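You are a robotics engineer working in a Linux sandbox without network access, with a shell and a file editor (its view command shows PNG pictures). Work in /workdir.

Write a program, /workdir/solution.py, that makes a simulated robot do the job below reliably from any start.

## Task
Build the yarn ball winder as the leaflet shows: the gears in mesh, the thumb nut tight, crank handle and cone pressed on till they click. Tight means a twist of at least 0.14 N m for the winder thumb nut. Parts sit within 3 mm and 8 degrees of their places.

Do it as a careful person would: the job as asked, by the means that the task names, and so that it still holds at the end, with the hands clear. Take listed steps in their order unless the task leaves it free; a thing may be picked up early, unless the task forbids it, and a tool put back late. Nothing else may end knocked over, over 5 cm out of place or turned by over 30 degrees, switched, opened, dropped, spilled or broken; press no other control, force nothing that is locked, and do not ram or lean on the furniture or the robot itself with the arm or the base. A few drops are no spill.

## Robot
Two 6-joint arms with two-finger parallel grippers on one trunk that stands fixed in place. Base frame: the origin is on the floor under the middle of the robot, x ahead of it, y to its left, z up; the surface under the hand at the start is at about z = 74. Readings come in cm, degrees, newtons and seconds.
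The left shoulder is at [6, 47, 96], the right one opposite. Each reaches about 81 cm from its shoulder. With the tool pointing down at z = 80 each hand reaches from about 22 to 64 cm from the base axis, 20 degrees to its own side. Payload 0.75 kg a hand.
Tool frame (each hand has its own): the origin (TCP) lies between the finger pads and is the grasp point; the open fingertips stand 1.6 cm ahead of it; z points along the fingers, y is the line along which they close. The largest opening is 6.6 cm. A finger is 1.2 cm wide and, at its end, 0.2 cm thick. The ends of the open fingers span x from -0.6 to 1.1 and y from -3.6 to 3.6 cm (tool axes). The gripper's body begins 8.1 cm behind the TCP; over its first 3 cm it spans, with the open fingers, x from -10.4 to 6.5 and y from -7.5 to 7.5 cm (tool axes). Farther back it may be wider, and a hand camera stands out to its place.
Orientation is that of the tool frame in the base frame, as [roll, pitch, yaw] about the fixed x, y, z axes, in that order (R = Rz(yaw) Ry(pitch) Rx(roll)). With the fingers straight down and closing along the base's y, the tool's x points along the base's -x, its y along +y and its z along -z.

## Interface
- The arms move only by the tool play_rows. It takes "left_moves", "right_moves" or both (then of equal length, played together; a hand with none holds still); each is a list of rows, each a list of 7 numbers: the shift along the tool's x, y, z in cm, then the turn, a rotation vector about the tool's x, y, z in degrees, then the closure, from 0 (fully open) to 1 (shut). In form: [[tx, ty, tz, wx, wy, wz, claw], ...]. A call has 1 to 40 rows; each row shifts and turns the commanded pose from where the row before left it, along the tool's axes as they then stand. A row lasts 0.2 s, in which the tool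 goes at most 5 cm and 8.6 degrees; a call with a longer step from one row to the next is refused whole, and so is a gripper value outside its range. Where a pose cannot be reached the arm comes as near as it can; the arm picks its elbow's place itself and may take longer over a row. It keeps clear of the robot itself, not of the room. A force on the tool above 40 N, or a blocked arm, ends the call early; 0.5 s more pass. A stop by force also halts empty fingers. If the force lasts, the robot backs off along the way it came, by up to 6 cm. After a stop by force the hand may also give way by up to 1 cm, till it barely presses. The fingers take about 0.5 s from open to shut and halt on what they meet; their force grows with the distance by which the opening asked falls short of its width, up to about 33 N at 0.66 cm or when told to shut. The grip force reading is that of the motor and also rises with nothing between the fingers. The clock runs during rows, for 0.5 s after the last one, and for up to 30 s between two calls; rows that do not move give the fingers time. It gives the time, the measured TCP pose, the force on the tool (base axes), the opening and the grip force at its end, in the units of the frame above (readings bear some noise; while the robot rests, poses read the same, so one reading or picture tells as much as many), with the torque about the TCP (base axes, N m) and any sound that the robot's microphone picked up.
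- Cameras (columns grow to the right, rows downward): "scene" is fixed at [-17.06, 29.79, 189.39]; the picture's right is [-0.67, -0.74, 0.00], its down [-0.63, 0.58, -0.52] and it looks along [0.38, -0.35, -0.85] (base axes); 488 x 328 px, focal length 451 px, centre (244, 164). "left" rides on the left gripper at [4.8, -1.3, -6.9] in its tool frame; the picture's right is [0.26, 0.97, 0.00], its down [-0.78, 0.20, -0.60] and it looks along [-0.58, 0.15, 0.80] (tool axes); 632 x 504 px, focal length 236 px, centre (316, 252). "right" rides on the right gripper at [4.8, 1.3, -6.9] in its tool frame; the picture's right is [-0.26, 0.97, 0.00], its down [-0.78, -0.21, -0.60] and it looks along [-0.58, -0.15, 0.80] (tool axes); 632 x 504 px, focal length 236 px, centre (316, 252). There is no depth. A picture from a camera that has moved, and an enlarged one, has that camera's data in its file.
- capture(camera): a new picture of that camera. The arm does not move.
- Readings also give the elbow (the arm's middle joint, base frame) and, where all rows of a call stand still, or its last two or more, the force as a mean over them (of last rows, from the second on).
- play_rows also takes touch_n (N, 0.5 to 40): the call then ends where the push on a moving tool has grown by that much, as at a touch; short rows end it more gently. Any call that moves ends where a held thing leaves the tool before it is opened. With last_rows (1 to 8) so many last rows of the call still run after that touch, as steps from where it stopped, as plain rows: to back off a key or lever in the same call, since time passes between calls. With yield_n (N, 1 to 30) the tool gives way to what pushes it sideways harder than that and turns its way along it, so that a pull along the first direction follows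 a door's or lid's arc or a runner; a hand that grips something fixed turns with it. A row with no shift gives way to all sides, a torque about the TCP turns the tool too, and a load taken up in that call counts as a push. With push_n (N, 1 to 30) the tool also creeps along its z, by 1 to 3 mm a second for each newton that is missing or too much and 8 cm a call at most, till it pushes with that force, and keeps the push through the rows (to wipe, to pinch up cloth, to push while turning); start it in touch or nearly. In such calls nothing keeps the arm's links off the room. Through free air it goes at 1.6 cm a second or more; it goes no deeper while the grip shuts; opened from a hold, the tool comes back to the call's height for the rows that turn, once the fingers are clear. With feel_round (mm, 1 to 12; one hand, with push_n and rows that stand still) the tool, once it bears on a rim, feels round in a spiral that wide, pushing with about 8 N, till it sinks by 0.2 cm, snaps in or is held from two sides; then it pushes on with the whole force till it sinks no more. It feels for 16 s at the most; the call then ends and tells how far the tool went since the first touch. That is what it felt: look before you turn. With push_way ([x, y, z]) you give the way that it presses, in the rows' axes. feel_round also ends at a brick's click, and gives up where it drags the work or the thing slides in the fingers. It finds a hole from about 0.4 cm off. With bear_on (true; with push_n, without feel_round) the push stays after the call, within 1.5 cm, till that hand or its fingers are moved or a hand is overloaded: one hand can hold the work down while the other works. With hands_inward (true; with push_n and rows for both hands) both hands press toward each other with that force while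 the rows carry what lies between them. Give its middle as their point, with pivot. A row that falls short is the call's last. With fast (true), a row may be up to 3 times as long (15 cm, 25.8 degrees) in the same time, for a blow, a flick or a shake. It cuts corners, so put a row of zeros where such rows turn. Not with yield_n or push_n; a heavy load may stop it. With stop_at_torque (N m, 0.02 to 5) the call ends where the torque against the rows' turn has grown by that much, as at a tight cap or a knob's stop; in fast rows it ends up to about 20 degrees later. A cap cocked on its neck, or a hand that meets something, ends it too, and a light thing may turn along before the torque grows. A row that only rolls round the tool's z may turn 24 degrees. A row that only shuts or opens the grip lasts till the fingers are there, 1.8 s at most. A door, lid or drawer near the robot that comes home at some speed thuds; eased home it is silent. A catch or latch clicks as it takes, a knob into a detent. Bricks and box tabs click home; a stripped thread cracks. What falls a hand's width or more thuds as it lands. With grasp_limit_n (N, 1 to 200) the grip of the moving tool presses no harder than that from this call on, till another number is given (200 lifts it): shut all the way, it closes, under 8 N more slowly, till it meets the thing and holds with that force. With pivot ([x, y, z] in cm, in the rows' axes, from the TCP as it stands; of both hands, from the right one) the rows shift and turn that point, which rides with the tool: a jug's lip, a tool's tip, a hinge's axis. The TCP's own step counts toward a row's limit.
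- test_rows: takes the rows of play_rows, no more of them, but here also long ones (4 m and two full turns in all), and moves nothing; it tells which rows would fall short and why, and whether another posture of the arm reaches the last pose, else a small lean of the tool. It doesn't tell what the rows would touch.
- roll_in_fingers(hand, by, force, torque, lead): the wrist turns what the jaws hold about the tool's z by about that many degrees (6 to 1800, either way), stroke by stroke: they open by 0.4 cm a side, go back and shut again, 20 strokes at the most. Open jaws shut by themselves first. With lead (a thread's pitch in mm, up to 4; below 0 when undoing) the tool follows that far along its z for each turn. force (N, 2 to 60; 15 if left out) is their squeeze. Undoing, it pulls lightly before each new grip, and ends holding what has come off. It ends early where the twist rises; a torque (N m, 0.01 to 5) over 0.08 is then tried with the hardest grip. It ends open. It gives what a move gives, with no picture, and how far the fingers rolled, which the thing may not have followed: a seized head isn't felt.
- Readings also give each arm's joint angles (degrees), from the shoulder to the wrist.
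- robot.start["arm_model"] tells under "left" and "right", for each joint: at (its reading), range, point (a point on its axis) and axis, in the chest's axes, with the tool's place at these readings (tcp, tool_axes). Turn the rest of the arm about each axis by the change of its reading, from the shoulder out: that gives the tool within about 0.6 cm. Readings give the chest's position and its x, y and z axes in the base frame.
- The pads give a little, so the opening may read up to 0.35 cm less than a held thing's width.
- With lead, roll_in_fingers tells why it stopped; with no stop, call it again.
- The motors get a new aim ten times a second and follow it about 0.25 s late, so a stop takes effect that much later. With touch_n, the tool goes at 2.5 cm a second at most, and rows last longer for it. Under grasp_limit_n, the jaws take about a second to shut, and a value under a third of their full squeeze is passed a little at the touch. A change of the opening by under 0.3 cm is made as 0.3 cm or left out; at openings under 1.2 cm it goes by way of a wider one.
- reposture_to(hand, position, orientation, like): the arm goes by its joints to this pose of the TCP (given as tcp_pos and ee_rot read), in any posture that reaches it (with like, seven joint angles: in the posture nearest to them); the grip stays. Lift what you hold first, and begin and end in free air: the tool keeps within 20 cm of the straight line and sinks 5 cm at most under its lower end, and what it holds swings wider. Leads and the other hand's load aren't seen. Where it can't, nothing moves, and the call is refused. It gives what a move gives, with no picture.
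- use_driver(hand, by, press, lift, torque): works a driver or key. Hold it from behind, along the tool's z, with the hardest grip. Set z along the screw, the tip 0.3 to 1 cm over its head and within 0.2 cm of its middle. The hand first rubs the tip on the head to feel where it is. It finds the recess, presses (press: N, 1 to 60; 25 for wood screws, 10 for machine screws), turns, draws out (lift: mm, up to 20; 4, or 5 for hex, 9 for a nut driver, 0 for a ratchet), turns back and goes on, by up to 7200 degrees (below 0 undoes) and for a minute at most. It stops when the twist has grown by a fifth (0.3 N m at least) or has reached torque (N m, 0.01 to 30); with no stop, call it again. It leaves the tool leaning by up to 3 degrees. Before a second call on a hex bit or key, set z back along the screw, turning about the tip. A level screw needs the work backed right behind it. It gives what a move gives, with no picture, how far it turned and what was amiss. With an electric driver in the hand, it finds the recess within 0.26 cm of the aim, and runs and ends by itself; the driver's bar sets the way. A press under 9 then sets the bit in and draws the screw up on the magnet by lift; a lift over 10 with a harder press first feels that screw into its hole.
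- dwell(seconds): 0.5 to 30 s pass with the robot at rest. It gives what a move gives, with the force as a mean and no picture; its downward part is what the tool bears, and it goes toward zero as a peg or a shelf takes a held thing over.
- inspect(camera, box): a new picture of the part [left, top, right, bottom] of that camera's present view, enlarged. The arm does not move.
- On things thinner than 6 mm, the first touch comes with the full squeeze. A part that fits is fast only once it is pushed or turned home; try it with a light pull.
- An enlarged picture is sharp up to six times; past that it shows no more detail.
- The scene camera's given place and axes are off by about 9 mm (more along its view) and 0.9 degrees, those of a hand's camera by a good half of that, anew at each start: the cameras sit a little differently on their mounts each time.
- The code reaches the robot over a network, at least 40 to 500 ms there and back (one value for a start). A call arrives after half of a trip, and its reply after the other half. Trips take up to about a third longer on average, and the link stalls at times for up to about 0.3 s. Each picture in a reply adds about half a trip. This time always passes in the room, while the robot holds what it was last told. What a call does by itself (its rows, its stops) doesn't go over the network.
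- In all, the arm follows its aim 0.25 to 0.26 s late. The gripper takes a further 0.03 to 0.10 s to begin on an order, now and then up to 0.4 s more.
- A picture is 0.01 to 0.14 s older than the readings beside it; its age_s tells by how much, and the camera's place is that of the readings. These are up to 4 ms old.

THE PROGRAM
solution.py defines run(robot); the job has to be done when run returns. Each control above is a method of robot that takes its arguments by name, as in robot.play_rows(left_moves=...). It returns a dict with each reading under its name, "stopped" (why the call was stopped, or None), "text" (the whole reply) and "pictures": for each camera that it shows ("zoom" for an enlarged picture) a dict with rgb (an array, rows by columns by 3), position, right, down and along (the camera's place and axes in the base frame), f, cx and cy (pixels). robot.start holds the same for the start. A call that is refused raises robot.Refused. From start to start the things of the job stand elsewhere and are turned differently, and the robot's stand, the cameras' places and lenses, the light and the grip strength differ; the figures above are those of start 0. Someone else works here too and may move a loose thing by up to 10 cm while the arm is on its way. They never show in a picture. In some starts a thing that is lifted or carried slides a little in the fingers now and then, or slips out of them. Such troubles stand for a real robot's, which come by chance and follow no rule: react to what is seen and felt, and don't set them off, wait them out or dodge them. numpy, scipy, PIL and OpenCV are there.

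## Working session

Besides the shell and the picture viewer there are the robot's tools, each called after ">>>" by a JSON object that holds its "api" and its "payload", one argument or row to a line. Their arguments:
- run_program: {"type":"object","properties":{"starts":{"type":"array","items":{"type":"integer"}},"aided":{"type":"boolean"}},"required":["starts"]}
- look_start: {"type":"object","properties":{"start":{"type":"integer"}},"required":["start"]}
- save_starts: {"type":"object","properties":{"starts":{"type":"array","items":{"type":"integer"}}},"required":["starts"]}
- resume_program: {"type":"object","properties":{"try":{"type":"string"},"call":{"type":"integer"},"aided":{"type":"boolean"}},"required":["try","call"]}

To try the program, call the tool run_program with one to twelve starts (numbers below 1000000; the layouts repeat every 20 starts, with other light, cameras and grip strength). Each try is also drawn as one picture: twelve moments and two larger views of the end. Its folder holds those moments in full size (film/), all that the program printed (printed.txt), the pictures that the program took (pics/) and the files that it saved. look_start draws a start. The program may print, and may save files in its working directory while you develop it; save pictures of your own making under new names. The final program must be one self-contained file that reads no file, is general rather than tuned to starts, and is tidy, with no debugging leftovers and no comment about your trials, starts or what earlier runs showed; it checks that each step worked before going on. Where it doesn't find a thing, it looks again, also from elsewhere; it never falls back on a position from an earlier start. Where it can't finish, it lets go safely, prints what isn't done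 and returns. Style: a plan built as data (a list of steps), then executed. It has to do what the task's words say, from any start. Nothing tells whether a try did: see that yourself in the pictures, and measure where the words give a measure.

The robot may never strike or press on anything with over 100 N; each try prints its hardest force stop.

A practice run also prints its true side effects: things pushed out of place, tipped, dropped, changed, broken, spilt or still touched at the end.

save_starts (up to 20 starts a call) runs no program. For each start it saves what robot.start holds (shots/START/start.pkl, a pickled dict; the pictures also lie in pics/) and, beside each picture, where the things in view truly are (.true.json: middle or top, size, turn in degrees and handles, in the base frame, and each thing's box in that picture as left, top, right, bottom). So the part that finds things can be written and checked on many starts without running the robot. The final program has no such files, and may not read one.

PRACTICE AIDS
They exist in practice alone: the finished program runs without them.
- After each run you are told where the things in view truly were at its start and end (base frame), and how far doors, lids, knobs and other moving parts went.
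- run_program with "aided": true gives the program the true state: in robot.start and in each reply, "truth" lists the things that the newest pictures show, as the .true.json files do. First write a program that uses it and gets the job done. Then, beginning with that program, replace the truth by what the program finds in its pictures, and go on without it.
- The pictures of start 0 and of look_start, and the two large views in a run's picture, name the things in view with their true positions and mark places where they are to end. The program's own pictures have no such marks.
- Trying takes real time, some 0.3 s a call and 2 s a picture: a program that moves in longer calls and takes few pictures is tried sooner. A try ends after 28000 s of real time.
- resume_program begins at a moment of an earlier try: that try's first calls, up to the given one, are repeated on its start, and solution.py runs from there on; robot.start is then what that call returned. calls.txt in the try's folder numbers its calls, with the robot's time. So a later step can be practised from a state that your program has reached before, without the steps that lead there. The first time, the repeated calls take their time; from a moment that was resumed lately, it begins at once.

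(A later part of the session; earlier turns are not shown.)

```bash
cd /workdir && cat m/a_geometry.py m/c_arm.py m/e_things.py m/g_bench.py
```

```text
"""Builds the yarn ball winder.

Both hand cameras survey the table. Every thing is found by its colour and then measured by
laying a model of its edges over the picture. The fixed base of the winder doubles as the
target on which the arms and their cameras are calibrated. PLAN, at the end, lists the steps.

Lengths are in cm, angles in radians, poses are 4 x 4 matrices in the robot's base frame.
"""
from collections import namedtuple
from functools import cache
from itertools import product

import cv2
import numpy as np
from scipy.spatial import ConvexHull
from scipy.spatial.transform import Rotation

DEG = np.pi / 180
TABLE = 74.0
UP = np.array([0.0, 0.0, 1.0])


class Setback(Exception):
    """An attempt did not work out; the step may be tried again."""


# ---------------------------------------------------------------- geometry

def rot_x(a):
    c, s = np.cos(a), np.sin(a)
    return np.array([[1, 0, 0], [0, c, -s], [0, s, c]])


def rot_y(a):
    c, s = np.cos(a), np.sin(a)
    return np.array([[c, 0, s], [0, 1, 0], [-s, 0, c]])


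def rot_z(a):
    c, s = np.cos(a), np.sin(a)
    return np.array([[c, -s, 0], [s, c, 0], [0, 0, 1]])


def turn_matrix(vector):
    return cv2.Rodrigues(np.array(vector, float))[0]


def turn_vector(matrix):
    return Rotation.from_matrix(matrix).as_rotvec()


def frame(turn=np.eye(3), place=(0, 0, 0)):
    pose = np.eye(4)
    pose[:3, :3], pose[:3, 3] = turn, place
    return pose


def invert(pose):
    return frame(pose[:3, :3].T, -pose[:3, :3].T @ pose[:3, 3])


def apply(pose, points):
    return np.asarray(points, float) @ pose[:3, :3].T + pose[:3, 3]


def shifted(pose, by):
    return frame(place=by) @ pose


def backed(tool, by):
    """The tool pose drawn back along its fingers."""
    return tool @ frame(place=(0, 0, -by))


def twist(step, centre):
    """The motion that turns by step[3:] about centre and then shifts by step[:3]."""
    turn = turn_matrix(step[3:])
    return frame(turn, centre - turn @ centre + step[:3])


def difference(goal, start, centre):
    """The twist about centre that takes start to goal."""
    motion = goal @ invert(start)
    return np.r_[apply(motion, centre) - centre, turn_vector(motion[:3, :3])]


def unit(vectors):
    return vectors / np.maximum(np.linalg.norm(vectors, axis=-1, keepdims=True), 1e-12)


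def tilt_of(pose):
    return np.arccos(np.clip(pose[2, 2], -1, 1))


def heading_of(pose):
    return np.arctan2(pose[1, 0], pose[0, 0])


def around(count):
    return np.arange(count) * 2 * np.pi / count


def circle(radius, z, count, at=(0, 0)):
    a = around(count)
    return np.c_[at[0] + radius * np.cos(a), at[1] + radius * np.sin(a), np.full(count, z)]


def spread(shift, turn, axes=np.eye(3)):
    """Weight matrix of a pose that is known to these deviations (cm, degrees) along the axes."""
    deviations = np.r_[np.broadcast_to(shift, 3), np.broadcast_to(turn, 3) * DEG]
    both = np.kron(np.eye(2), axes)
    return both @ np.diag(deviations ** -2.0) @ both.T


def hand_pose(place, heading, tilt):
    """Fingers down, leaning by tilt towards heading (both in degrees), camera on the near side."""
    return frame(rot_z(heading * DEG) @ rot_y(np.pi - tilt * DEG), place)


# ---------------------------------------------------------------- the arms

UPPER_ARM, FOREARM, HAND, ELBOW_BEND = 30.585, 30.0, 19.98, 11.227 * DEG
JOINT_LOW = np.array([-150, -95, 24, -168, 10, -168]) * DEG
JOINT_HIGH = np.array([150, 69, 165, 168, 120, 168]) * DEG
FULL_OPENING = 6.6


def chain(shoulder, q):
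    """The place and axis of each of the six joints, and the tool's pose."""
    waist = rot_z(q[0])
    elbow = shoulder + UPPER_ARM * (waist @ rot_y(q[1] + ELBOW_BEND))[:, 2]
    forearm = waist @ rot_y(q[1] + q[2])
    wrist = elbow + FOREARM * forearm[:, 2]
    rolled = forearm @ rot_z(q[3])
    tool = rolled @ rot_y(q[4]) @ rot_z(q[5])
    places = np.array([shoulder, shoulder, elbow, wrist, wrist, wrist])
    axes = np.array([UP, waist[:, 1], waist[:, 1], forearm[:, 2], rolled[:, 1], tool[:, 2]])
    return places, axes, frame(tool, wrist + HAND * tool[:, 2])


def joints_for(shoulder, poses):
    """Joint angles for a pose or a stack of poses; the arm comes out straight where it is too short."""
    turn = poses[..., :3, :3]
    wrist = poses[..., :3, 3] - HAND * turn[..., 2] - shoulder
    reach = np.clip(np.linalg.norm(wrist, axis=-1), 1, UPPER_ARM + FOREARM - 1e-9)
    waist = np.arctan2(wrist[..., 1], wrist[..., 0])
    lift = (np.arctan2(np.hypot(wrist[..., 0], wrist[..., 1]), wrist[..., 2]) - ELBOW_BEND
            - np.arccos((UPPER_ARM ** 2 + reach ** 2 - FOREARM ** 2) / (2 * UPPER_ARM * reach)))
    elbow = np.arccos((reach ** 2 - UPPER_ARM ** 2 - FOREARM ** 2) / (2 * UPPER_ARM * FOREARM)) + ELBOW_BEND
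    forearm = Rotation.from_euler("ZY", np.stack([waist, lift + elbow], -1)).as_matrix()
    rest = np.swapaxes(forearm, -1, -2) @ turn
    return np.stack([waist, lift, elbow, np.arctan2(rest[..., 1, 2], rest[..., 0, 2]),
                     np.arccos(np.clip(rest[..., 2, 2], -1, 1)),
                     np.arctan2(rest[..., 2, 1], -rest[..., 2, 0])], -1)


def joint_room(q):
    """How far the nearest joint is from the end of its usable range."""
    return np.minimum(q - JOINT_LOW, JOINT_HIGH - q).min(-1)


def gravity_load(shoulder, q):
    """The torque of the arm's own weight on each joint, in N m."""
    places, axes, tool = chain(shoulder, q)
    elbow, wrist = places[2], places[3]
    load = np.zeros(6)
    for mass, centre, joints in ((0.8, 0.35 * shoulder + 0.65 * elbow, 2), (0.73, 0.37 * elbow + 0.63 * wrist, 3),
                                 (0.73, apply(tool, (-0.9, 0, -10.3)), 6)):
        lever = (centre - places[:joints]) / 100
        load[:joints] += 9.81 * mass * (axes[:joints, 1] * lever[:, 0] - axes[:joints, 0] * lever[:, 1])
    return load


class Arm:
    """One arm: what its readings mean, and how its soft joints are brought to a pose.

    errors holds the joints' offsets (6), their give under the arm's weight (6), and the twist
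    of the camera on its mount (6).
    lag is reading minus order for each joint when it last moved up (row 0) or down (row 1).
    """

    def __init__(self, robot, side):
        self.robot, self.side = robot, side
        self.shoulder = np.array(robot.start["chest position"]) + [6, 47 if side == "left" else -47, 0]
        self.errors = np.zeros(18)
        self.lag = np.array([[-0.15, 0.25, 0.05, -0.08, -0.2, -0.2], [0.18, 1.6, 0.5, 0.12, 0.35, 0.2]]) * DEG
        self.falling = np.zeros(6, bool)
        self.claw, self.held, self.heard = 0.0, None, ""
        self.read(robot.start)
        self.order = self.joints
        picture = robot.start["pictures"][side]
        self.given_mount = invert(chain(self.shoulder, self.joints)[2]) @ camera_of(picture)
        self.focal, self.picture_size = picture["f"], np.array(np.shape(picture["rgb"])[1::-1])

    def read(self, reply):
        turn = Rotation.from_euler("xyz", reply[self.side + "_ee_rot"], degrees=True).as_matrix()
        self.joints = joints_for(self.shoulder, frame(turn, reply[self.side + "_tcp_pos"]))
        self.opening = reply[self.side + "_gripper_width"]
        self.heard += str(reply.get("heard") or "")
        self.reply = reply

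    def misreading(self, q, errors):
        return errors[:6] + errors[6:12] * gravity_load(self.shoulder, q)

    def tool_at(self, q, errors):
        return chain(self.shoulder, q + self.misreading(q, errors))[2]

    def mount(self, errors):
        return twist(errors[12:], self.given_mount[:3, 3]) @ self.given_mount

    @property
    def pose(self):
        """Where the tool truly is."""
        return self.tool_at(self.joints, self.errors)

    def joints_at(self, pose):
        """The joint readings at which the tool truly has this pose."""
        q = joints_for(self.shoulder, pose)
        return q - self.misreading(q - self.misreading(q, self.errors), self.errors)

    def rows_to(self, orders):
        """Rows that lead through the ordered joint angles, each within the limits of one row."""
        rows, last = [], self.order
        for order in orders:
            for count in range(1, 60):
                poses = [chain(self.shoulder, last + (order - last) * k / count)[2] for k in range(count + 1)]
                steps = [invert(a) @ b for a, b in zip(poses, poses[1:])]
                steps = np.array([np.r_[step[:3, 3], turn_vector(step[:3, :3]) / DEG] for step in steps])
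                if (np.linalg.norm(steps.reshape(-1, 2, 3), axis=2) < (4.8, 8.4)).all():
                    break
            rows += [[*map(float, step), self.claw] for step in steps]
            last = order
        return rows

    def play(self, orders, rest=1):
        rows = self.rows_to(orders) + [[0.0] * 6 + [self.claw]] * rest
        for first in range(0, len(rows), 40):
            self.read(self.robot.play_rows(**{self.side + "_moves": rows[first:first + 40]}))
            if self.reply["stopped"]:
                why = self.reply["stopped"]
                self.anchor()
                raise Setback(f"the {self.side} arm {why}")
        if len(orders):
            self.order = orders[-1]

    def anchor(self):
        """Makes the commanded pose known again by ordering the pose that the arm already has."""
        self.order = self.joints
        try:
            self.read(self.robot.reposture_to(hand=self.side, position=list(self.reply[self.side + "_tcp_pos"]),
                                              orientation=list(self.reply[self.side + "_ee_rot"])))
        except self.robot.Refused:
            pass

    def follow(self, path, rest=1):
        """Leads the joint readings along the path, ordering each joint ahead by its friction."""
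        orders, last = [], self.joints
        for q in path:
            moves = abs(q - last) > 0.05 * DEG
            self.falling = np.where(moves, q < last, self.falling)
            last = np.where(moves, q, last)
            orders.append(q - np.where(self.falling, self.lag[1], self.lag[0]))
        self.play(orders, rest)

    def learn_lag(self):
        """Call this after a gentle move through free air."""
        surprise = self.joints - self.order - np.where(self.falling, self.lag[1], self.lag[0])
        self.lag += np.clip(surprise, -DEG, DEG) * np.where([~self.falling, self.falling], 0.8, 0.4)
        self.lag[1] = np.maximum(self.lag[1], self.lag[0] + 0.1 * DEG)

    def glide(self, goal, step=1.0, rest=1):
        """Moves the tool along a straight line, step cm a row."""
        start = self.pose
        way = difference(goal, start, start[:3, 3])
        count = int(max(np.linalg.norm(way[:3]) / step, np.linalg.norm(way[3:]) / (4 * DEG))) + 1
        shares = np.r_[np.arange(1, count) / count, 1 - 0.3 / count, 1]
        path = np.array([self.joints_at(twist(way * share, start[:3, 3]) @ start) for share in shares])
        if joint_room(path).min() < -6 * DEG:
            raise Setback(f"the {self.side} arm cannot reach that far")
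        self.follow(path, rest)

    def settle(self, goal, point=(0, 0, 0), within=0.05, tries=5, step=1.0):
        """Glides to the goal through free air and corrects until the given point of the tool is there."""
        for _ in range(tries):
            self.glide(goal, step)
            self.learn_lag()
            miss = apply(self.pose, point) - apply(goal, point)
            if np.hypot(*miss[:2]) < within and abs(miss[2]) < 2 * within:
                break

    def roll(self, angle, step, **stop):
        """Turns the wrist alone, by step a row; returns whether a stop ended the turn."""
        count = int(np.ceil(abs(angle) / step))
        rows = [[0.0] * 5 + [float(angle / count / DEG), self.claw]] * count + [[0.0] * 6 + [self.claw]]
        self.read(self.robot.play_rows(**{self.side + "_moves": rows}, **stop))
        self.order = self.joints if self.reply["stopped"] else self.order + np.r_[np.zeros(5), angle]
        return bool(self.reply["stopped"])

    def push(self, force):
        """Presses straight down with that force."""
        self.read(self.robot.play_rows(**{self.side + "_moves": [[0.0] * 6 + [self.claw]] * 8},
                                       push_n=force, push_way=[float(share) for share in -self.pose[2, :3]]))

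    def grip(self, opening):
        self.claw = float(np.clip(1 - opening / FULL_OPENING, 0, 1))
        self.play([], rest=2)


# ---------------------------------------------------------------- the things of the job

# colour: ranges of log(red / green), log(green / blue) and log(green), each relative to the table.
# size: radius of the patch of colour that gives it away. rests: how it may lie on a flat top.
# headings: the turns about the vertical worth trying. twins: turns about its own axis that look much alike.
# grips: where the fingers may take it.
Kind = namedtuple("Kind", "name shape colour size rests headings twins grips", defaults=(1, ()))

# height: where on the axis. width: the thing's width there. floor: the fingertips stay above this
# height of the upright thing. sides: from how many sides it can be taken. leans: of the fingers to its axis.
# skews: of the fingers to a lying rod. spare: the further opening that this needs.
# depth: how far the fingertips reach past the axis at most. cost: how much the grip is to be avoided.
Grip = namedtuple("Grip", "height width floor sides leans skews spare depth cost", defaults=((0,), 0, 1.6, 0))

BROWN = ((0.28, 1.0), (0.03, 0.8), (-3, 0.0))
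TAN = ((0.1, 0.55), (0.25, 1.1), (-1, 1))
BRASS = ((-0.12, 0.6), (0.22, 3), (-1.2, 2))
RED = ((0.75, 3), (-0.4, 0.55), (-3, 0.3))
BLACK = ((-0.25, 0.25), (-0.3, 0.3), (-4, -0.25))
CREAM = ((-0.1, 0.12), (-0.02, 0.35), (0.15, 2))
GREEN = ((-0.4, -0.07), (-0.08, 0.28), (-1.6, 0.1))

UPRIGHT = [frame()]
STEEP = (0, 8, 16, 24, 32, 40, 46, 52)
ANY_LEAN = STEEP + (58, 66, 74, 82, 90, 98, 106, 114, 122, 130, 138)


def lying(tilt, height, roll=0):
    return frame(rot_y(tilt * DEG) @ rot_z(roll * DEG), (0, 0, height))


GUIDE_IN_HOLDER = frame(place=(-3, 0, 1.8))
BASE = Kind("base", base_shape(), BROWN, 7, UPRIGHT, around(90)[:45], 2)
LEAFLET = Kind("leaflet", leaflet_shape(), CREAM, 12, UPRIGHT, np.arange(-115, -64, 3) * DEG)
FULL_HOLDER = Kind("holder", holder_shape().add(guide_shape(), GUIDE_IN_HOLDER), GREEN, 3.2, UPRIGHT, around(60))
HOLDER = Kind("holder", holder_shape(), GREEN, 3.2, UPRIGHT, around(60))
SPACER = Kind("spacer", spacer_shape(), BRASS, 1.1, UPRIGHT, [0], 1, [Grip(1.0, 2.2, 0, 24, STEEP)])
NUT = Kind("thumb nut", nut_shape(), BLACK, 1.4, UPRIGHT, around(96)[:4], 1, [Grip(1.2, 2.8, 0.1, 24, STEEP)])
SMALL_GEAR = Kind("small gear", small_gear_shape(), RED, 2.8, UPRIGHT, around(70)[:5], 1,
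                  [Grip(2.15, 3.2, 1.0, 28, STEEP)])
LARGE_GEAR = Kind("large gear", large_gear_shape(), TAN, 6.3, UPRIGHT, around(128)[:4], 32,
                  [Grip(2.4, 3.0, 1.05, 32, STEEP)])
CRANK = Kind("crank handle", crank_shape(), BROWN, 1.4, [lying(87.3, 0.79), frame()], around(36), 1,
             [Grip(3.75, 1.92, 0, 48, ANY_LEAN), Grip(2.45, 4.9, -9, 2, ANY_LEAN, skews=(90,), cost=4),
              Grip(3.3, 1.8, 0, 2, ANY_LEAN, skews=(-48, -36, -24, 24, 36, 48), spare=2.2, cost=8)])
CONE = Kind("cone", cone_shape(), CREAM, 3.2, [lying(102, 3.42), frame()], around(48), 1,
            [Grip(6.2, 3.42, 0, 36, ANY_LEAN)])
GUIDE = Kind("yarn guide", guide_shape(), TAN, 1.8, [lying(90, 0.8 + 0.2 * (n % 2), 90 * n) for n in range(4)],
             around(48), 1,
             [Grip(6.3, 1.9, 0, 4, ANY_LEAN), Grip(6.3, 1.9, 0, 4, ANY_LEAN, depth=0.5, cost=1)])


class Thing:
    """A thing and where it is: on its own, or carried by an arm or by another thing.

    seat is set once a part has been brought to its place on the winder, fitted once it is home there.
    """

    def __init__(self, kind, pose):
        self.kind, self.shape, self.name = kind, kind.shape, kind.name
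        self.seat, self.fitted = None, False
        self.put(pose)

    def put(self, pose, carrier=None):
        self.carrier = carrier
        self.local = pose if carrier is None else invert(carrier.pose) @ pose

    @property
    def pose(self):
        return self.local if self.carrier is None else self.carrier.pose @ self.local

    @property
    def middle(self):
        return apply(self.pose, self.shape.middle)


def resting(kind, rest, place, heading):
    """The pose in which the thing rests with its middle over place."""
    pose = frame(rot_z(heading)) @ rest
    return shifted(pose, place - apply(pose, kind.shape.middle) * [1, 1, 0])


def levelled(kind, pose):
    """The same pose of a lying round thing, but rolled so that its y axis is level."""
    if kind is GUIDE or tilt_of(pose) < 45 * DEG:
        return pose
    return frame(rot_z(np.arctan2(pose[1, 2], pose[0, 2])) @ rot_y(tilt_of(pose)), pose[:3, 3])


def rest_near(kind, pose, height):
    """The pose of resting at that height that is very near this pose; or None."""
    middle = apply(pose, kind.shape.middle)
    for rest in kind.rests:
        turn = levelled(kind, pose)[:3, :3] @ rest[:3, :3].T
        near = resting(kind, rest, np.r_[middle[:2], height], heading_of(turn))
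        if tilt_of(turn) < 8 * DEG and abs(apply(near, kind.shape.middle)[2] - middle[2]) < 0.7:
            return near
    return None


def settled(kind, pose):
    """The measured pose, put to rest on the table or on the base if it is very near that."""
    rests = [rest_near(kind, pose, height) for height in (TABLE, TABLE + DECK)]
    return next((rest for rest in rests if rest is not None), levelled(kind, pose))



# ---------------------------------------------------------------- moving among the things

WALL = -62.0
LOW_FLOOR, HIGH_FLOOR = TABLE - 0.3, TABLE + 12
ROBOT_DECK = Kind("robot's deck", Shape().box((-20, 18.5), (-62, 62), (80.5, 83.5)), None, 0, UPRIGHT, [0])
PARKING = {"left": hand_pose((27, 33, 106), -15, 0), "right": hand_pose((27, -36, 106), 15, 0)}
TRAVEL_LEVELS = (0, 79, 81, 83, 86, 90, 95, 100, 106)


class Bench:
    """The two arms and everything that is known to stand around them.

    arm is the one at work. The hands stay above floor, which is high while things are being sought.
    home is where the calibration put the base; each close look at the base may shift it a little from there.
    """

    def __init__(self, robot):
        self.robot = robot
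        self.arms = [Arm(robot, "right"), Arm(robot, "left")]
        self.things = [Thing(ROBOT_DECK, frame())]
        self.floor = HIGH_FLOOR
        self.base = self.home = self.lost = None

    def named(self, name):
        return [thing for thing in self.things if thing.name == name]

    def others(self, *left_out):
        return [thing for thing in self.things if thing not in left_out]

    def loose(self, kind=None):
        return [thing for thing in self.things if thing.kind.grips and not thing.fitted and kind in (None, thing.kind)]

    def lose(self, part):
        """Forgets where the part is, but for a hint as to where to look first."""
        part.put(part.pose)
        self.lost = part
        self.things = self.others(part, *self.named(HOLDER.name) * (part.kind is GUIDE))

    def room(self, tools, points, left_out=()):
        """For each tool pose, by how much the points (x, y, z, room needed) stay clear of everything."""
        places = np.einsum("kij,nj->kni", tools[:, :3, :3], points[:, :3]) + tools[:, None, :3, 3]
        gaps = np.minimum(places[..., 2] - self.floor, places[..., 1] - WALL)
        for thing in self.others(*left_out):
            local = apply(invert(thing.pose), places)
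            near = ((local > thing.shape.corners.min(0) - 3) & (local < thing.shape.corners.max(0) + 3)).all(-1)
            if near.any():
                gaps[near] = np.minimum(gaps[near], thing.shape.distance(local[near]))
        return np.minimum(gaps - points[:, 3], 2).min(1)

    def route(self, arm, start, goal, points, left_out=(), margin=1.0):
        """The lowest clear way between two tool poses, as joint angles at its corners; or None."""
        ends = np.array([start, goal])
        at_ends = self.room(ends, points, left_out) - 0.15
        for widening, level in product((0.2, 0.03), TRAVEL_LEVELS):
            if 0 < level < ends[:, 2, 3].min():
                continue
            raised = [shifted(pose, UP * max(level - pose[2, 3], 0)) for pose in ends]
            middle = [np.clip(arm.joints_at(pose), JOINT_LOW, JOINT_HIGH) for pose in raised]
            corners = [arm.joints_at(start), *middle, arm.joints_at(goal)]
            tools = np.array([arm.tool_at(q, arm.errors) for q in eased(corners, 1.5 * DEG)])
            gone = np.linalg.norm(tools[:, None, :3, 3] - ends[:, :3, 3], axis=2)
            if (self.room(tools, points, left_out) >= np.minimum((at_ends + widening * gone).min(1), margin)).all():
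                return corners
        return None

    def travel(self, arm, goal):
        """Takes the hand, with whatever it holds, to the goal; the other hand gets out of its way first."""
        for other in self.arms:
            if other is not arm and np.linalg.norm((other.pose - PARKING[other.side])[:3, 3]) > 4:
                self.arm = other
                self.go(other, PARKING[other.side])
        self.arm = arm
        self.go(arm, goal)

    def go(self, arm, goal):
        points = moving_points(round(arm.opening, 1), arm.held, arm.held and arm.held.local)
        corners = self.route(arm, arm.pose, goal, points, [arm.held])
        if corners is None:
            raise Setback(f"the {arm.side} hand has no clear way")
        arm.follow(eased(corners, (3 if arm.held else 4) * DEG), rest=2)
        arm.learn_lag()


def eased(corners, step):
    """Joint angles along the corners, about step apart, slowing down at each corner."""
    path = [corners[0]]
    for a, b in zip(corners, corners[1:]):
        span = abs((b - a) * [1, 1, 1, 0.6, 0.6, 0.5]).max()
        if span > 0.05 * DEG:
            shares = np.linspace(0, 1, int(span / step) + 4)[1:]
            path += [a + (b - a) * share ** 2 * (3 - 2 * share) for share in shares]
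    return path


def moving_points(opening, held=None, local=None):
    """The points of the hand, and of the thing that it holds at the pose local."""
    if held is None:
        return hand_points(opening)
    skin = apply(local, np.r_[held.shape.corners, held.shape.points])
    return np.r_[hand_points(opening), np.c_[skin, np.zeros(len(skin))]]


def strain(q):
    """The cost of a posture: it rises near the ends of the joints' ranges, and is infinite beyond them."""
    room = np.minimum(q - JOINT_LOW, JOINT_HIGH - q)
    return np.where(room.min(-1) > 0, np.exp(-abs(room) / (10 * DEG)).sum(-1), np.inf)
```

```bash
cd /workdir && cat m/i_planning.py; ps aux | grep t21 | head
```

```text
# ---------------------------------------------------------------- planning a move

# host: what the part sits on. place: where, in the host's frame. depth: how far it slides on.
# turns: gives the turns about its axis that the part may have there.
# catch: how far above its place it stops until it is screwed or pressed home. lean: the hand's greatest lean there.
Seat = namedtuple("Seat", "host place depth turns catch lean", defaults=(0.0, 90))

# grasp: the tool's pose in the part's frame. width: the part's, between the fingers.
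# opening: that of the fingers as they come and go. goal: the pose that the part is to have.
# seat: the seat in which the move ends; None for a halt on the table.
Move = namedtuple("Move", "part arm grasp width opening cost goal seat", defaults=(None, None))

STAND_OFFS = (8.0, 3.0)
HOVER = 0.7
FINGER_GAPS = ((1.3, 0.0), (0.6, 3.0))
PAD_MIDDLE = 0.2
DETOUR_COST, DEAD_END_COST = 1.5, 12.0


def any_turn(bench):
    return around(24)


def either_way(bench):
    return around(2)


def pin_outwards(bench):
    """The large gear's turns that keep its pin away from the small gear."""
    return np.arange(-105, 106, 7.5) * DEG


def in_mesh(bench):
    """The small gear's turns at which its teeth fall between those of the large gear."""
    large = heading_of(invert(bench.base.pose) @ bench.named(LARGE_GEAR.name)[0].pose)
    return (np.pi - 32 * large) / 14 + around(14)


def seated_poses(bench, seat):
    host = bench.named(seat.host.name)[0]
    place = apply(host.pose, seat.place)
    return np.array([frame(bench.base.pose[:3, :3] @ rot_z(turn), place) for turn in seat.turns(bench)])


@cache
def hand_hull(opening):
    points = hand_points(opening)
    return points[ConvexHull(points[:, :3]).vertices]


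def above_table(tools, opening):
    hull = hand_hull(opening)
    return (tools[:, 2, :3] @ hull[:, :3].T - hull[:, 3]).min(1) + tools[:, 2, 3] > LOW_FLOOR


def grasps_of(part, grip, opening):
    """The tool's poses in the part's frame, with the fingertips as deep as the part and its support allow."""
    def depth(height, tool):
        corner = abs(tool[2, :2]) @ [0.67, opening / 2 + 0.3]
        return (height - 0.17 - corner) / max(-tool[2, 2], 0.01)

    aim = np.array([0, 0, grip.height])
    above_support = apply(part.pose, aim)[2] - apply(part.pose, part.shape.corners)[:, 2].min()
    grasps = []
    for skew, side, lean in product(grip.skews, around(grip.sides), np.union1d(grip.leans, np.negative(grip.leans))):
        own = frame(rot_x(skew * DEG) @ rot_z(side) @ rot_y(np.pi - lean * DEG), aim)
        deep = min(depth(grip.height - grip.floor, own), depth(above_support, part.pose @ own), grip.depth)
        if deep > 0.35 and (part.pose @ own)[2, 2] < 0.1 and (not skew or tilt_of(part.pose) > 45 * DEG):
            grasps.append(own @ frame(place=(-PAD_MIDDLE, 0, deep - 1.6)))
    grasps = np.array(grasps).reshape(-1, 4, 4)
    return grasps[above_table(part.pose @ grasps, opening)]


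def lean_of(tools):
    return np.arccos(np.clip(-tools[..., 2, 2], -1, 1)) / DEG


def lean_cost(tools, easy_lean):
    """Leaning costs a little, and soon a lot once the hand comes down near the table."""
    return (lean_of(tools) / easy_lean) ** 2 + (np.maximum(lean_of(tools) - 50, 0) / 12) ** 2


def lift_of(part):
    """How far the part has to rise before it is free."""
    return 1.0 + (part.seat.depth if part.seat else 1.6 if part.kind is GUIDE else 0.2)


def stations_cost(arm, stations):
    """The strain of working through the stations, and the joint angles at the first."""
    joints = [joints_for(arm.shoulder, tools) - arm.errors[:6] for tools in stations]
    smooth = np.max([abs(q - joints[0]).max(-1) for q in joints], axis=0) < 45 * DEG
    return np.where(smooth, np.max([strain(q) for q in joints], axis=0), np.inf), joints[0]


def crowding(bench, stations, points, left_out=()):
    """The cost of little room around the hand: high if it may graze something, infinite if it would hit it."""
    room = np.min([bench.room(tools, points, left_out) for tools in stations], axis=0)
    return np.interp(room, (-0.3, -0.01, 0, 0.4), (25, 10, 0.4, 0), left=np.inf)


def taking_costs(bench, arm, picks, lift, points, left_out=()):
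    """For each tool pose, the cost of closing in on it and lifting a part from there."""
    stations = [picks, shifted(picks, UP * lift)] + [backed(picks, by) for by in STAND_OFFS]
    costs = stations_cost(arm, stations)[0]
    usable = np.isfinite(costs)
    if usable.any():
        costs[usable] += crowding(bench, [tools[usable] for tools in stations], points, left_out)
    return 0.7 * costs + lean_cost(picks, 60)


def grips_on(bench, part, gap):
    """All the ways in which a hand could grip the part as it lies, whatever is around it."""
    for grip in part.kind.grips:
        opening = round(grip.width + grip.spare + gap, 2)
        grasps = grasps_of(part, grip, opening)
        for arm in bench.arms if len(grasps) else ():
            yield Move(part, arm, grasps, grip.width, opening, grip.cost)


def ways_to_take(bench, part, gap):
    """The grips on the part that are in reach and clear of everything; for a held part, the one that it is in."""
    if part.carrier in bench.arms:
        arm = part.carrier
        return [Move(part, arm, invert(part.local), arm.opening, min(round(arm.opening + gap, 1), FULL_OPENING), 0.0)]
    ways = []
    for grips in () if bench.arm.held else grips_on(bench, part, gap):
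        costs = taking_costs(bench, grips.arm, part.pose @ grips.grasp, lift_of(part), hand_points(grips.opening))
        ways += [grips._replace(grasp=grasp, cost=grips.cost + cost)
                 for grasp, cost in zip(grips.grasp, costs) if np.isfinite(cost)]
    return ways


def ways_to_goals(bench, way, goals, rise, penalties, lean, easy_lean, count=40):
    """The cheapest moves that begin with this grip and end within reach and above the table."""
    tools = goals @ way.grasp
    cost, joints = stations_cost(way.arm, [tools, shifted(tools, UP * (rise + HOVER)), backed(tools, 4)])
    cost += np.where((lean_of(tools) < lean + 1) & above_table(tools, way.opening), lean_cost(tools, easy_lean), np.inf)
    cost += way.cost + penalties + 0.03 * abs(joints - joints_for(way.arm.shoulder, way.part.pose @ way.grasp)).sum(-1)
    return [way._replace(goal=goals[k], cost=cost[k]) for k in np.argsort(cost)[:count] if np.isfinite(cost[k])]


def placing_cost(bench, move, rise):
    """The move's cost, with that of the crowding where it ends."""
    tool = move.goal @ move.grasp
    stations = np.array([tool, shifted(tool, UP * (rise + HOVER)), backed(tool, 4)])
    return move.cost + crowding(bench, [stations], hand_points(move.opening), [move.part]).max()


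def has_route(bench, move, rise):
    part = move.part
    lifted = shifted(part.pose @ move.grasp, UP * (0 if move.arm.held else lift_of(part)))
    points = moving_points(round(move.width, 1), part, invert(move.grasp))
    return bench.route(move.arm, lifted, shifted(move.goal @ move.grasp, UP * (rise + HOVER)), points, [part])


def best_move(bench, part, goals, rise, penalties=0.0, lean=90, easy_lean=25):
    """The cheapest way to take the part and bring it down by rise into one of the goals; or None."""
    best = None
    for gap, surcharge in FINGER_GAPS:
        if not len(goals) or (best and best.cost < surcharge + 2):
            break
        moves = [move for way in ways_to_take(bench, part, gap)
                 for move in ways_to_goals(bench, way, goals, rise, penalties + surcharge, lean, easy_lean)]
        routes = 0
        for move in sorted(moves, key=lambda option: option.cost)[:1500]:
            to_beat = best.cost - 0.02 if best else np.inf
            if routes > 25 or move.cost > to_beat:
                break
            move = move._replace(cost=placing_cost(bench, move, rise))
            if move.cost < to_beat:
                routes += 1
                best = move if has_route(bench, move, rise) else best
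    return best


def move_to_seat(bench, part, seat):
    move = best_move(bench, part, seated_poses(bench, seat), seat.depth, lean=seat.lean)
    return move and move._replace(seat=seat)


def onward_costs(bench, part, poses, seat):
    """For poses in which the part rests alike, the cost of bringing it from there to the seat."""
    there, goals = Thing(part.kind, poses[0]), seated_poses(bench, seat)
    costs = np.full(len(poses), np.inf)
    for grips in grips_on(bench, there, FINGER_GAPS[0][0]):
        if grips.cost:
            continue
        moves = [move._replace(part=part) for grasp in grips.grasp
                 for move in ways_to_goals(bench, grips._replace(grasp=grasp), goals, seat.depth, 0, seat.lean, 25, 3)]
        good = {}
        for move in sorted(moves, key=lambda option: option.cost)[:150]:
            lean = round(lean_of(move.grasp)), np.sign(move.grasp[2, 0]), part.kind is GUIDE and round(move.grasp[0, 1])
            if len(good) < 8 and lean not in good and placing_cost(bench, move, seat.depth) < move.cost + 1:
                good[lean] = move
        for move in good.values():
            costs = np.minimum(costs, move.cost + taking_costs(bench, move.arm, poses @ move.grasp, lift_of(there),
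                                                               hand_points(move.opening)[::5], [part]))
    return costs


def resting_places(bench, part, seat):
    """Poses on free parts of the table, each with the cost of going on from there."""
    kind, shoulder = part.kind, bench.arms[0].shoulder
    places = np.array([[x, y, TABLE] for x in np.arange(26, 60, 2.5) for y in np.arange(-52, 12, 2.5)])
    gaps = np.min([thing.shape.distance(apply(invert(thing.pose), places + UP * height))
                   for thing in bench.others(part) for height in (0.5, 4)], axis=0) - kind.shape.radius
    costs = 0.3 * np.maximum(5 - gaps, 0) + 0.012 * np.linalg.norm(places - part.middle, axis=1)
    remote = (np.maximum(abs(np.linalg.norm((places - shoulder)[:, :2], axis=1) - 43) - 5, 0) / 8) ** 2
    chosen = []
    for index in np.argsort(costs + 0.3 * remote):
        if gaps[index] > 1.5 and all(np.linalg.norm(places[index] - places[other]) > 3 for other in chosen):
            chosen.append(index)
    chosen = np.repeat(chosen[:50], 12).astype(int)
    goals, penalties = np.zeros((0, 4, 4)), np.zeros(0)
    for rest in kind.rests if len(chosen) else ():
        poses = np.array([resting(kind, rest, places[index], n * 30 * DEG) for n, index in enumerate(chosen)])
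        onward = np.minimum(onward_costs(bench, part, poses, seat) if seat else np.inf, DEAD_END_COST + remote[chosen])
        goals, penalties = np.r_[goals, poses], np.r_[penalties, costs[chosen] + onward]
    return goals, penalties


def move_aside(bench, part, places):
    return best_move(bench, part, places[0], 0.6, places[1], easy_lean=60)


def next_move(bench, part, seat):
    """The move to the seat; or to a halt on the table, if that makes the seat much easier to reach; or None."""
    direct = move_to_seat(bench, part, seat)
    if direct and (direct.cost < DETOUR_COST + 1 or part.kind is GUIDE):
        return direct
    aside = move_aside(bench, part, resting_places(bench, part, seat))
    return aside if aside and (not direct or aside.cost + DETOUR_COST - 1 < direct.cost) else direct


def choose_move(bench, parts, seat):
    """The best move for one of the parts; failing that, a move that takes a neighbour out of the way."""
    held = [bench.arm.held] if bench.arm.held else []
    moves = [next_move(bench, part, seat) for part in parts if part in held or not held]
    if not any(moves):
        others = held or [thing for thing in bench.loose() if thing not in parts and thing.kind is not GUIDE
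                          and min(gap_between(thing, other) for other in [*parts, bench.base]) < 4]
        moves = [move_aside(bench, thing, resting_places(bench, thing, None)) for thing in others]
    if not any(moves):
        raise Setback(f"there is no way to move the {parts[0].name}")
    return min(filter(None, moves), key=lambda move: move.cost)


def gap_between(a, b):
    skins = [apply(invert(one.pose) @ other.pose, np.r_[other.shape.corners, other.shape.points])
             for one, other in ((a, b), (b, a))]
    return min(a.shape.distance(skins[0]).min(), b.shape.distance(skins[1]).min())


def in_the_way(bench, part, stand_ins):
    """Whether the part lies on something, or the stand-ins would touch it or shut it in."""
    if rest_near(part.kind, part.pose, TABLE) is None:
        return True
    return bool(stand_ins) and (min(gap_between(part, other) for other in stand_ins) < 1
                                or not move_aside(bench, part, resting_places(bench, part, None)))


def clearing_move(bench, seats):
    """Builds the winder in thought; returns a move for the first part that has to make room, or None."""
    things, stand_ins = bench.things, []
    for kind, seat in seats:
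        for part in bench.loose(kind) if kind is not GUIDE else ():
            bench.things = stand_ins + things
            places = in_the_way(bench, part, stand_ins) and resting_places(bench, part, seat)
            bench.things = things
            move = places and move_aside(bench, part, places)
            if move:
                return move
        bench.things = stand_ins + things
        poses = seated_poses(bench, seat)
        bench.things = things
        stand_ins.append(Thing(kind, poses[len(poses) // 2]))
    return None
agent     5022  0.0  0.0    664   316 ?        R    21:48   0:00 grep t21
```

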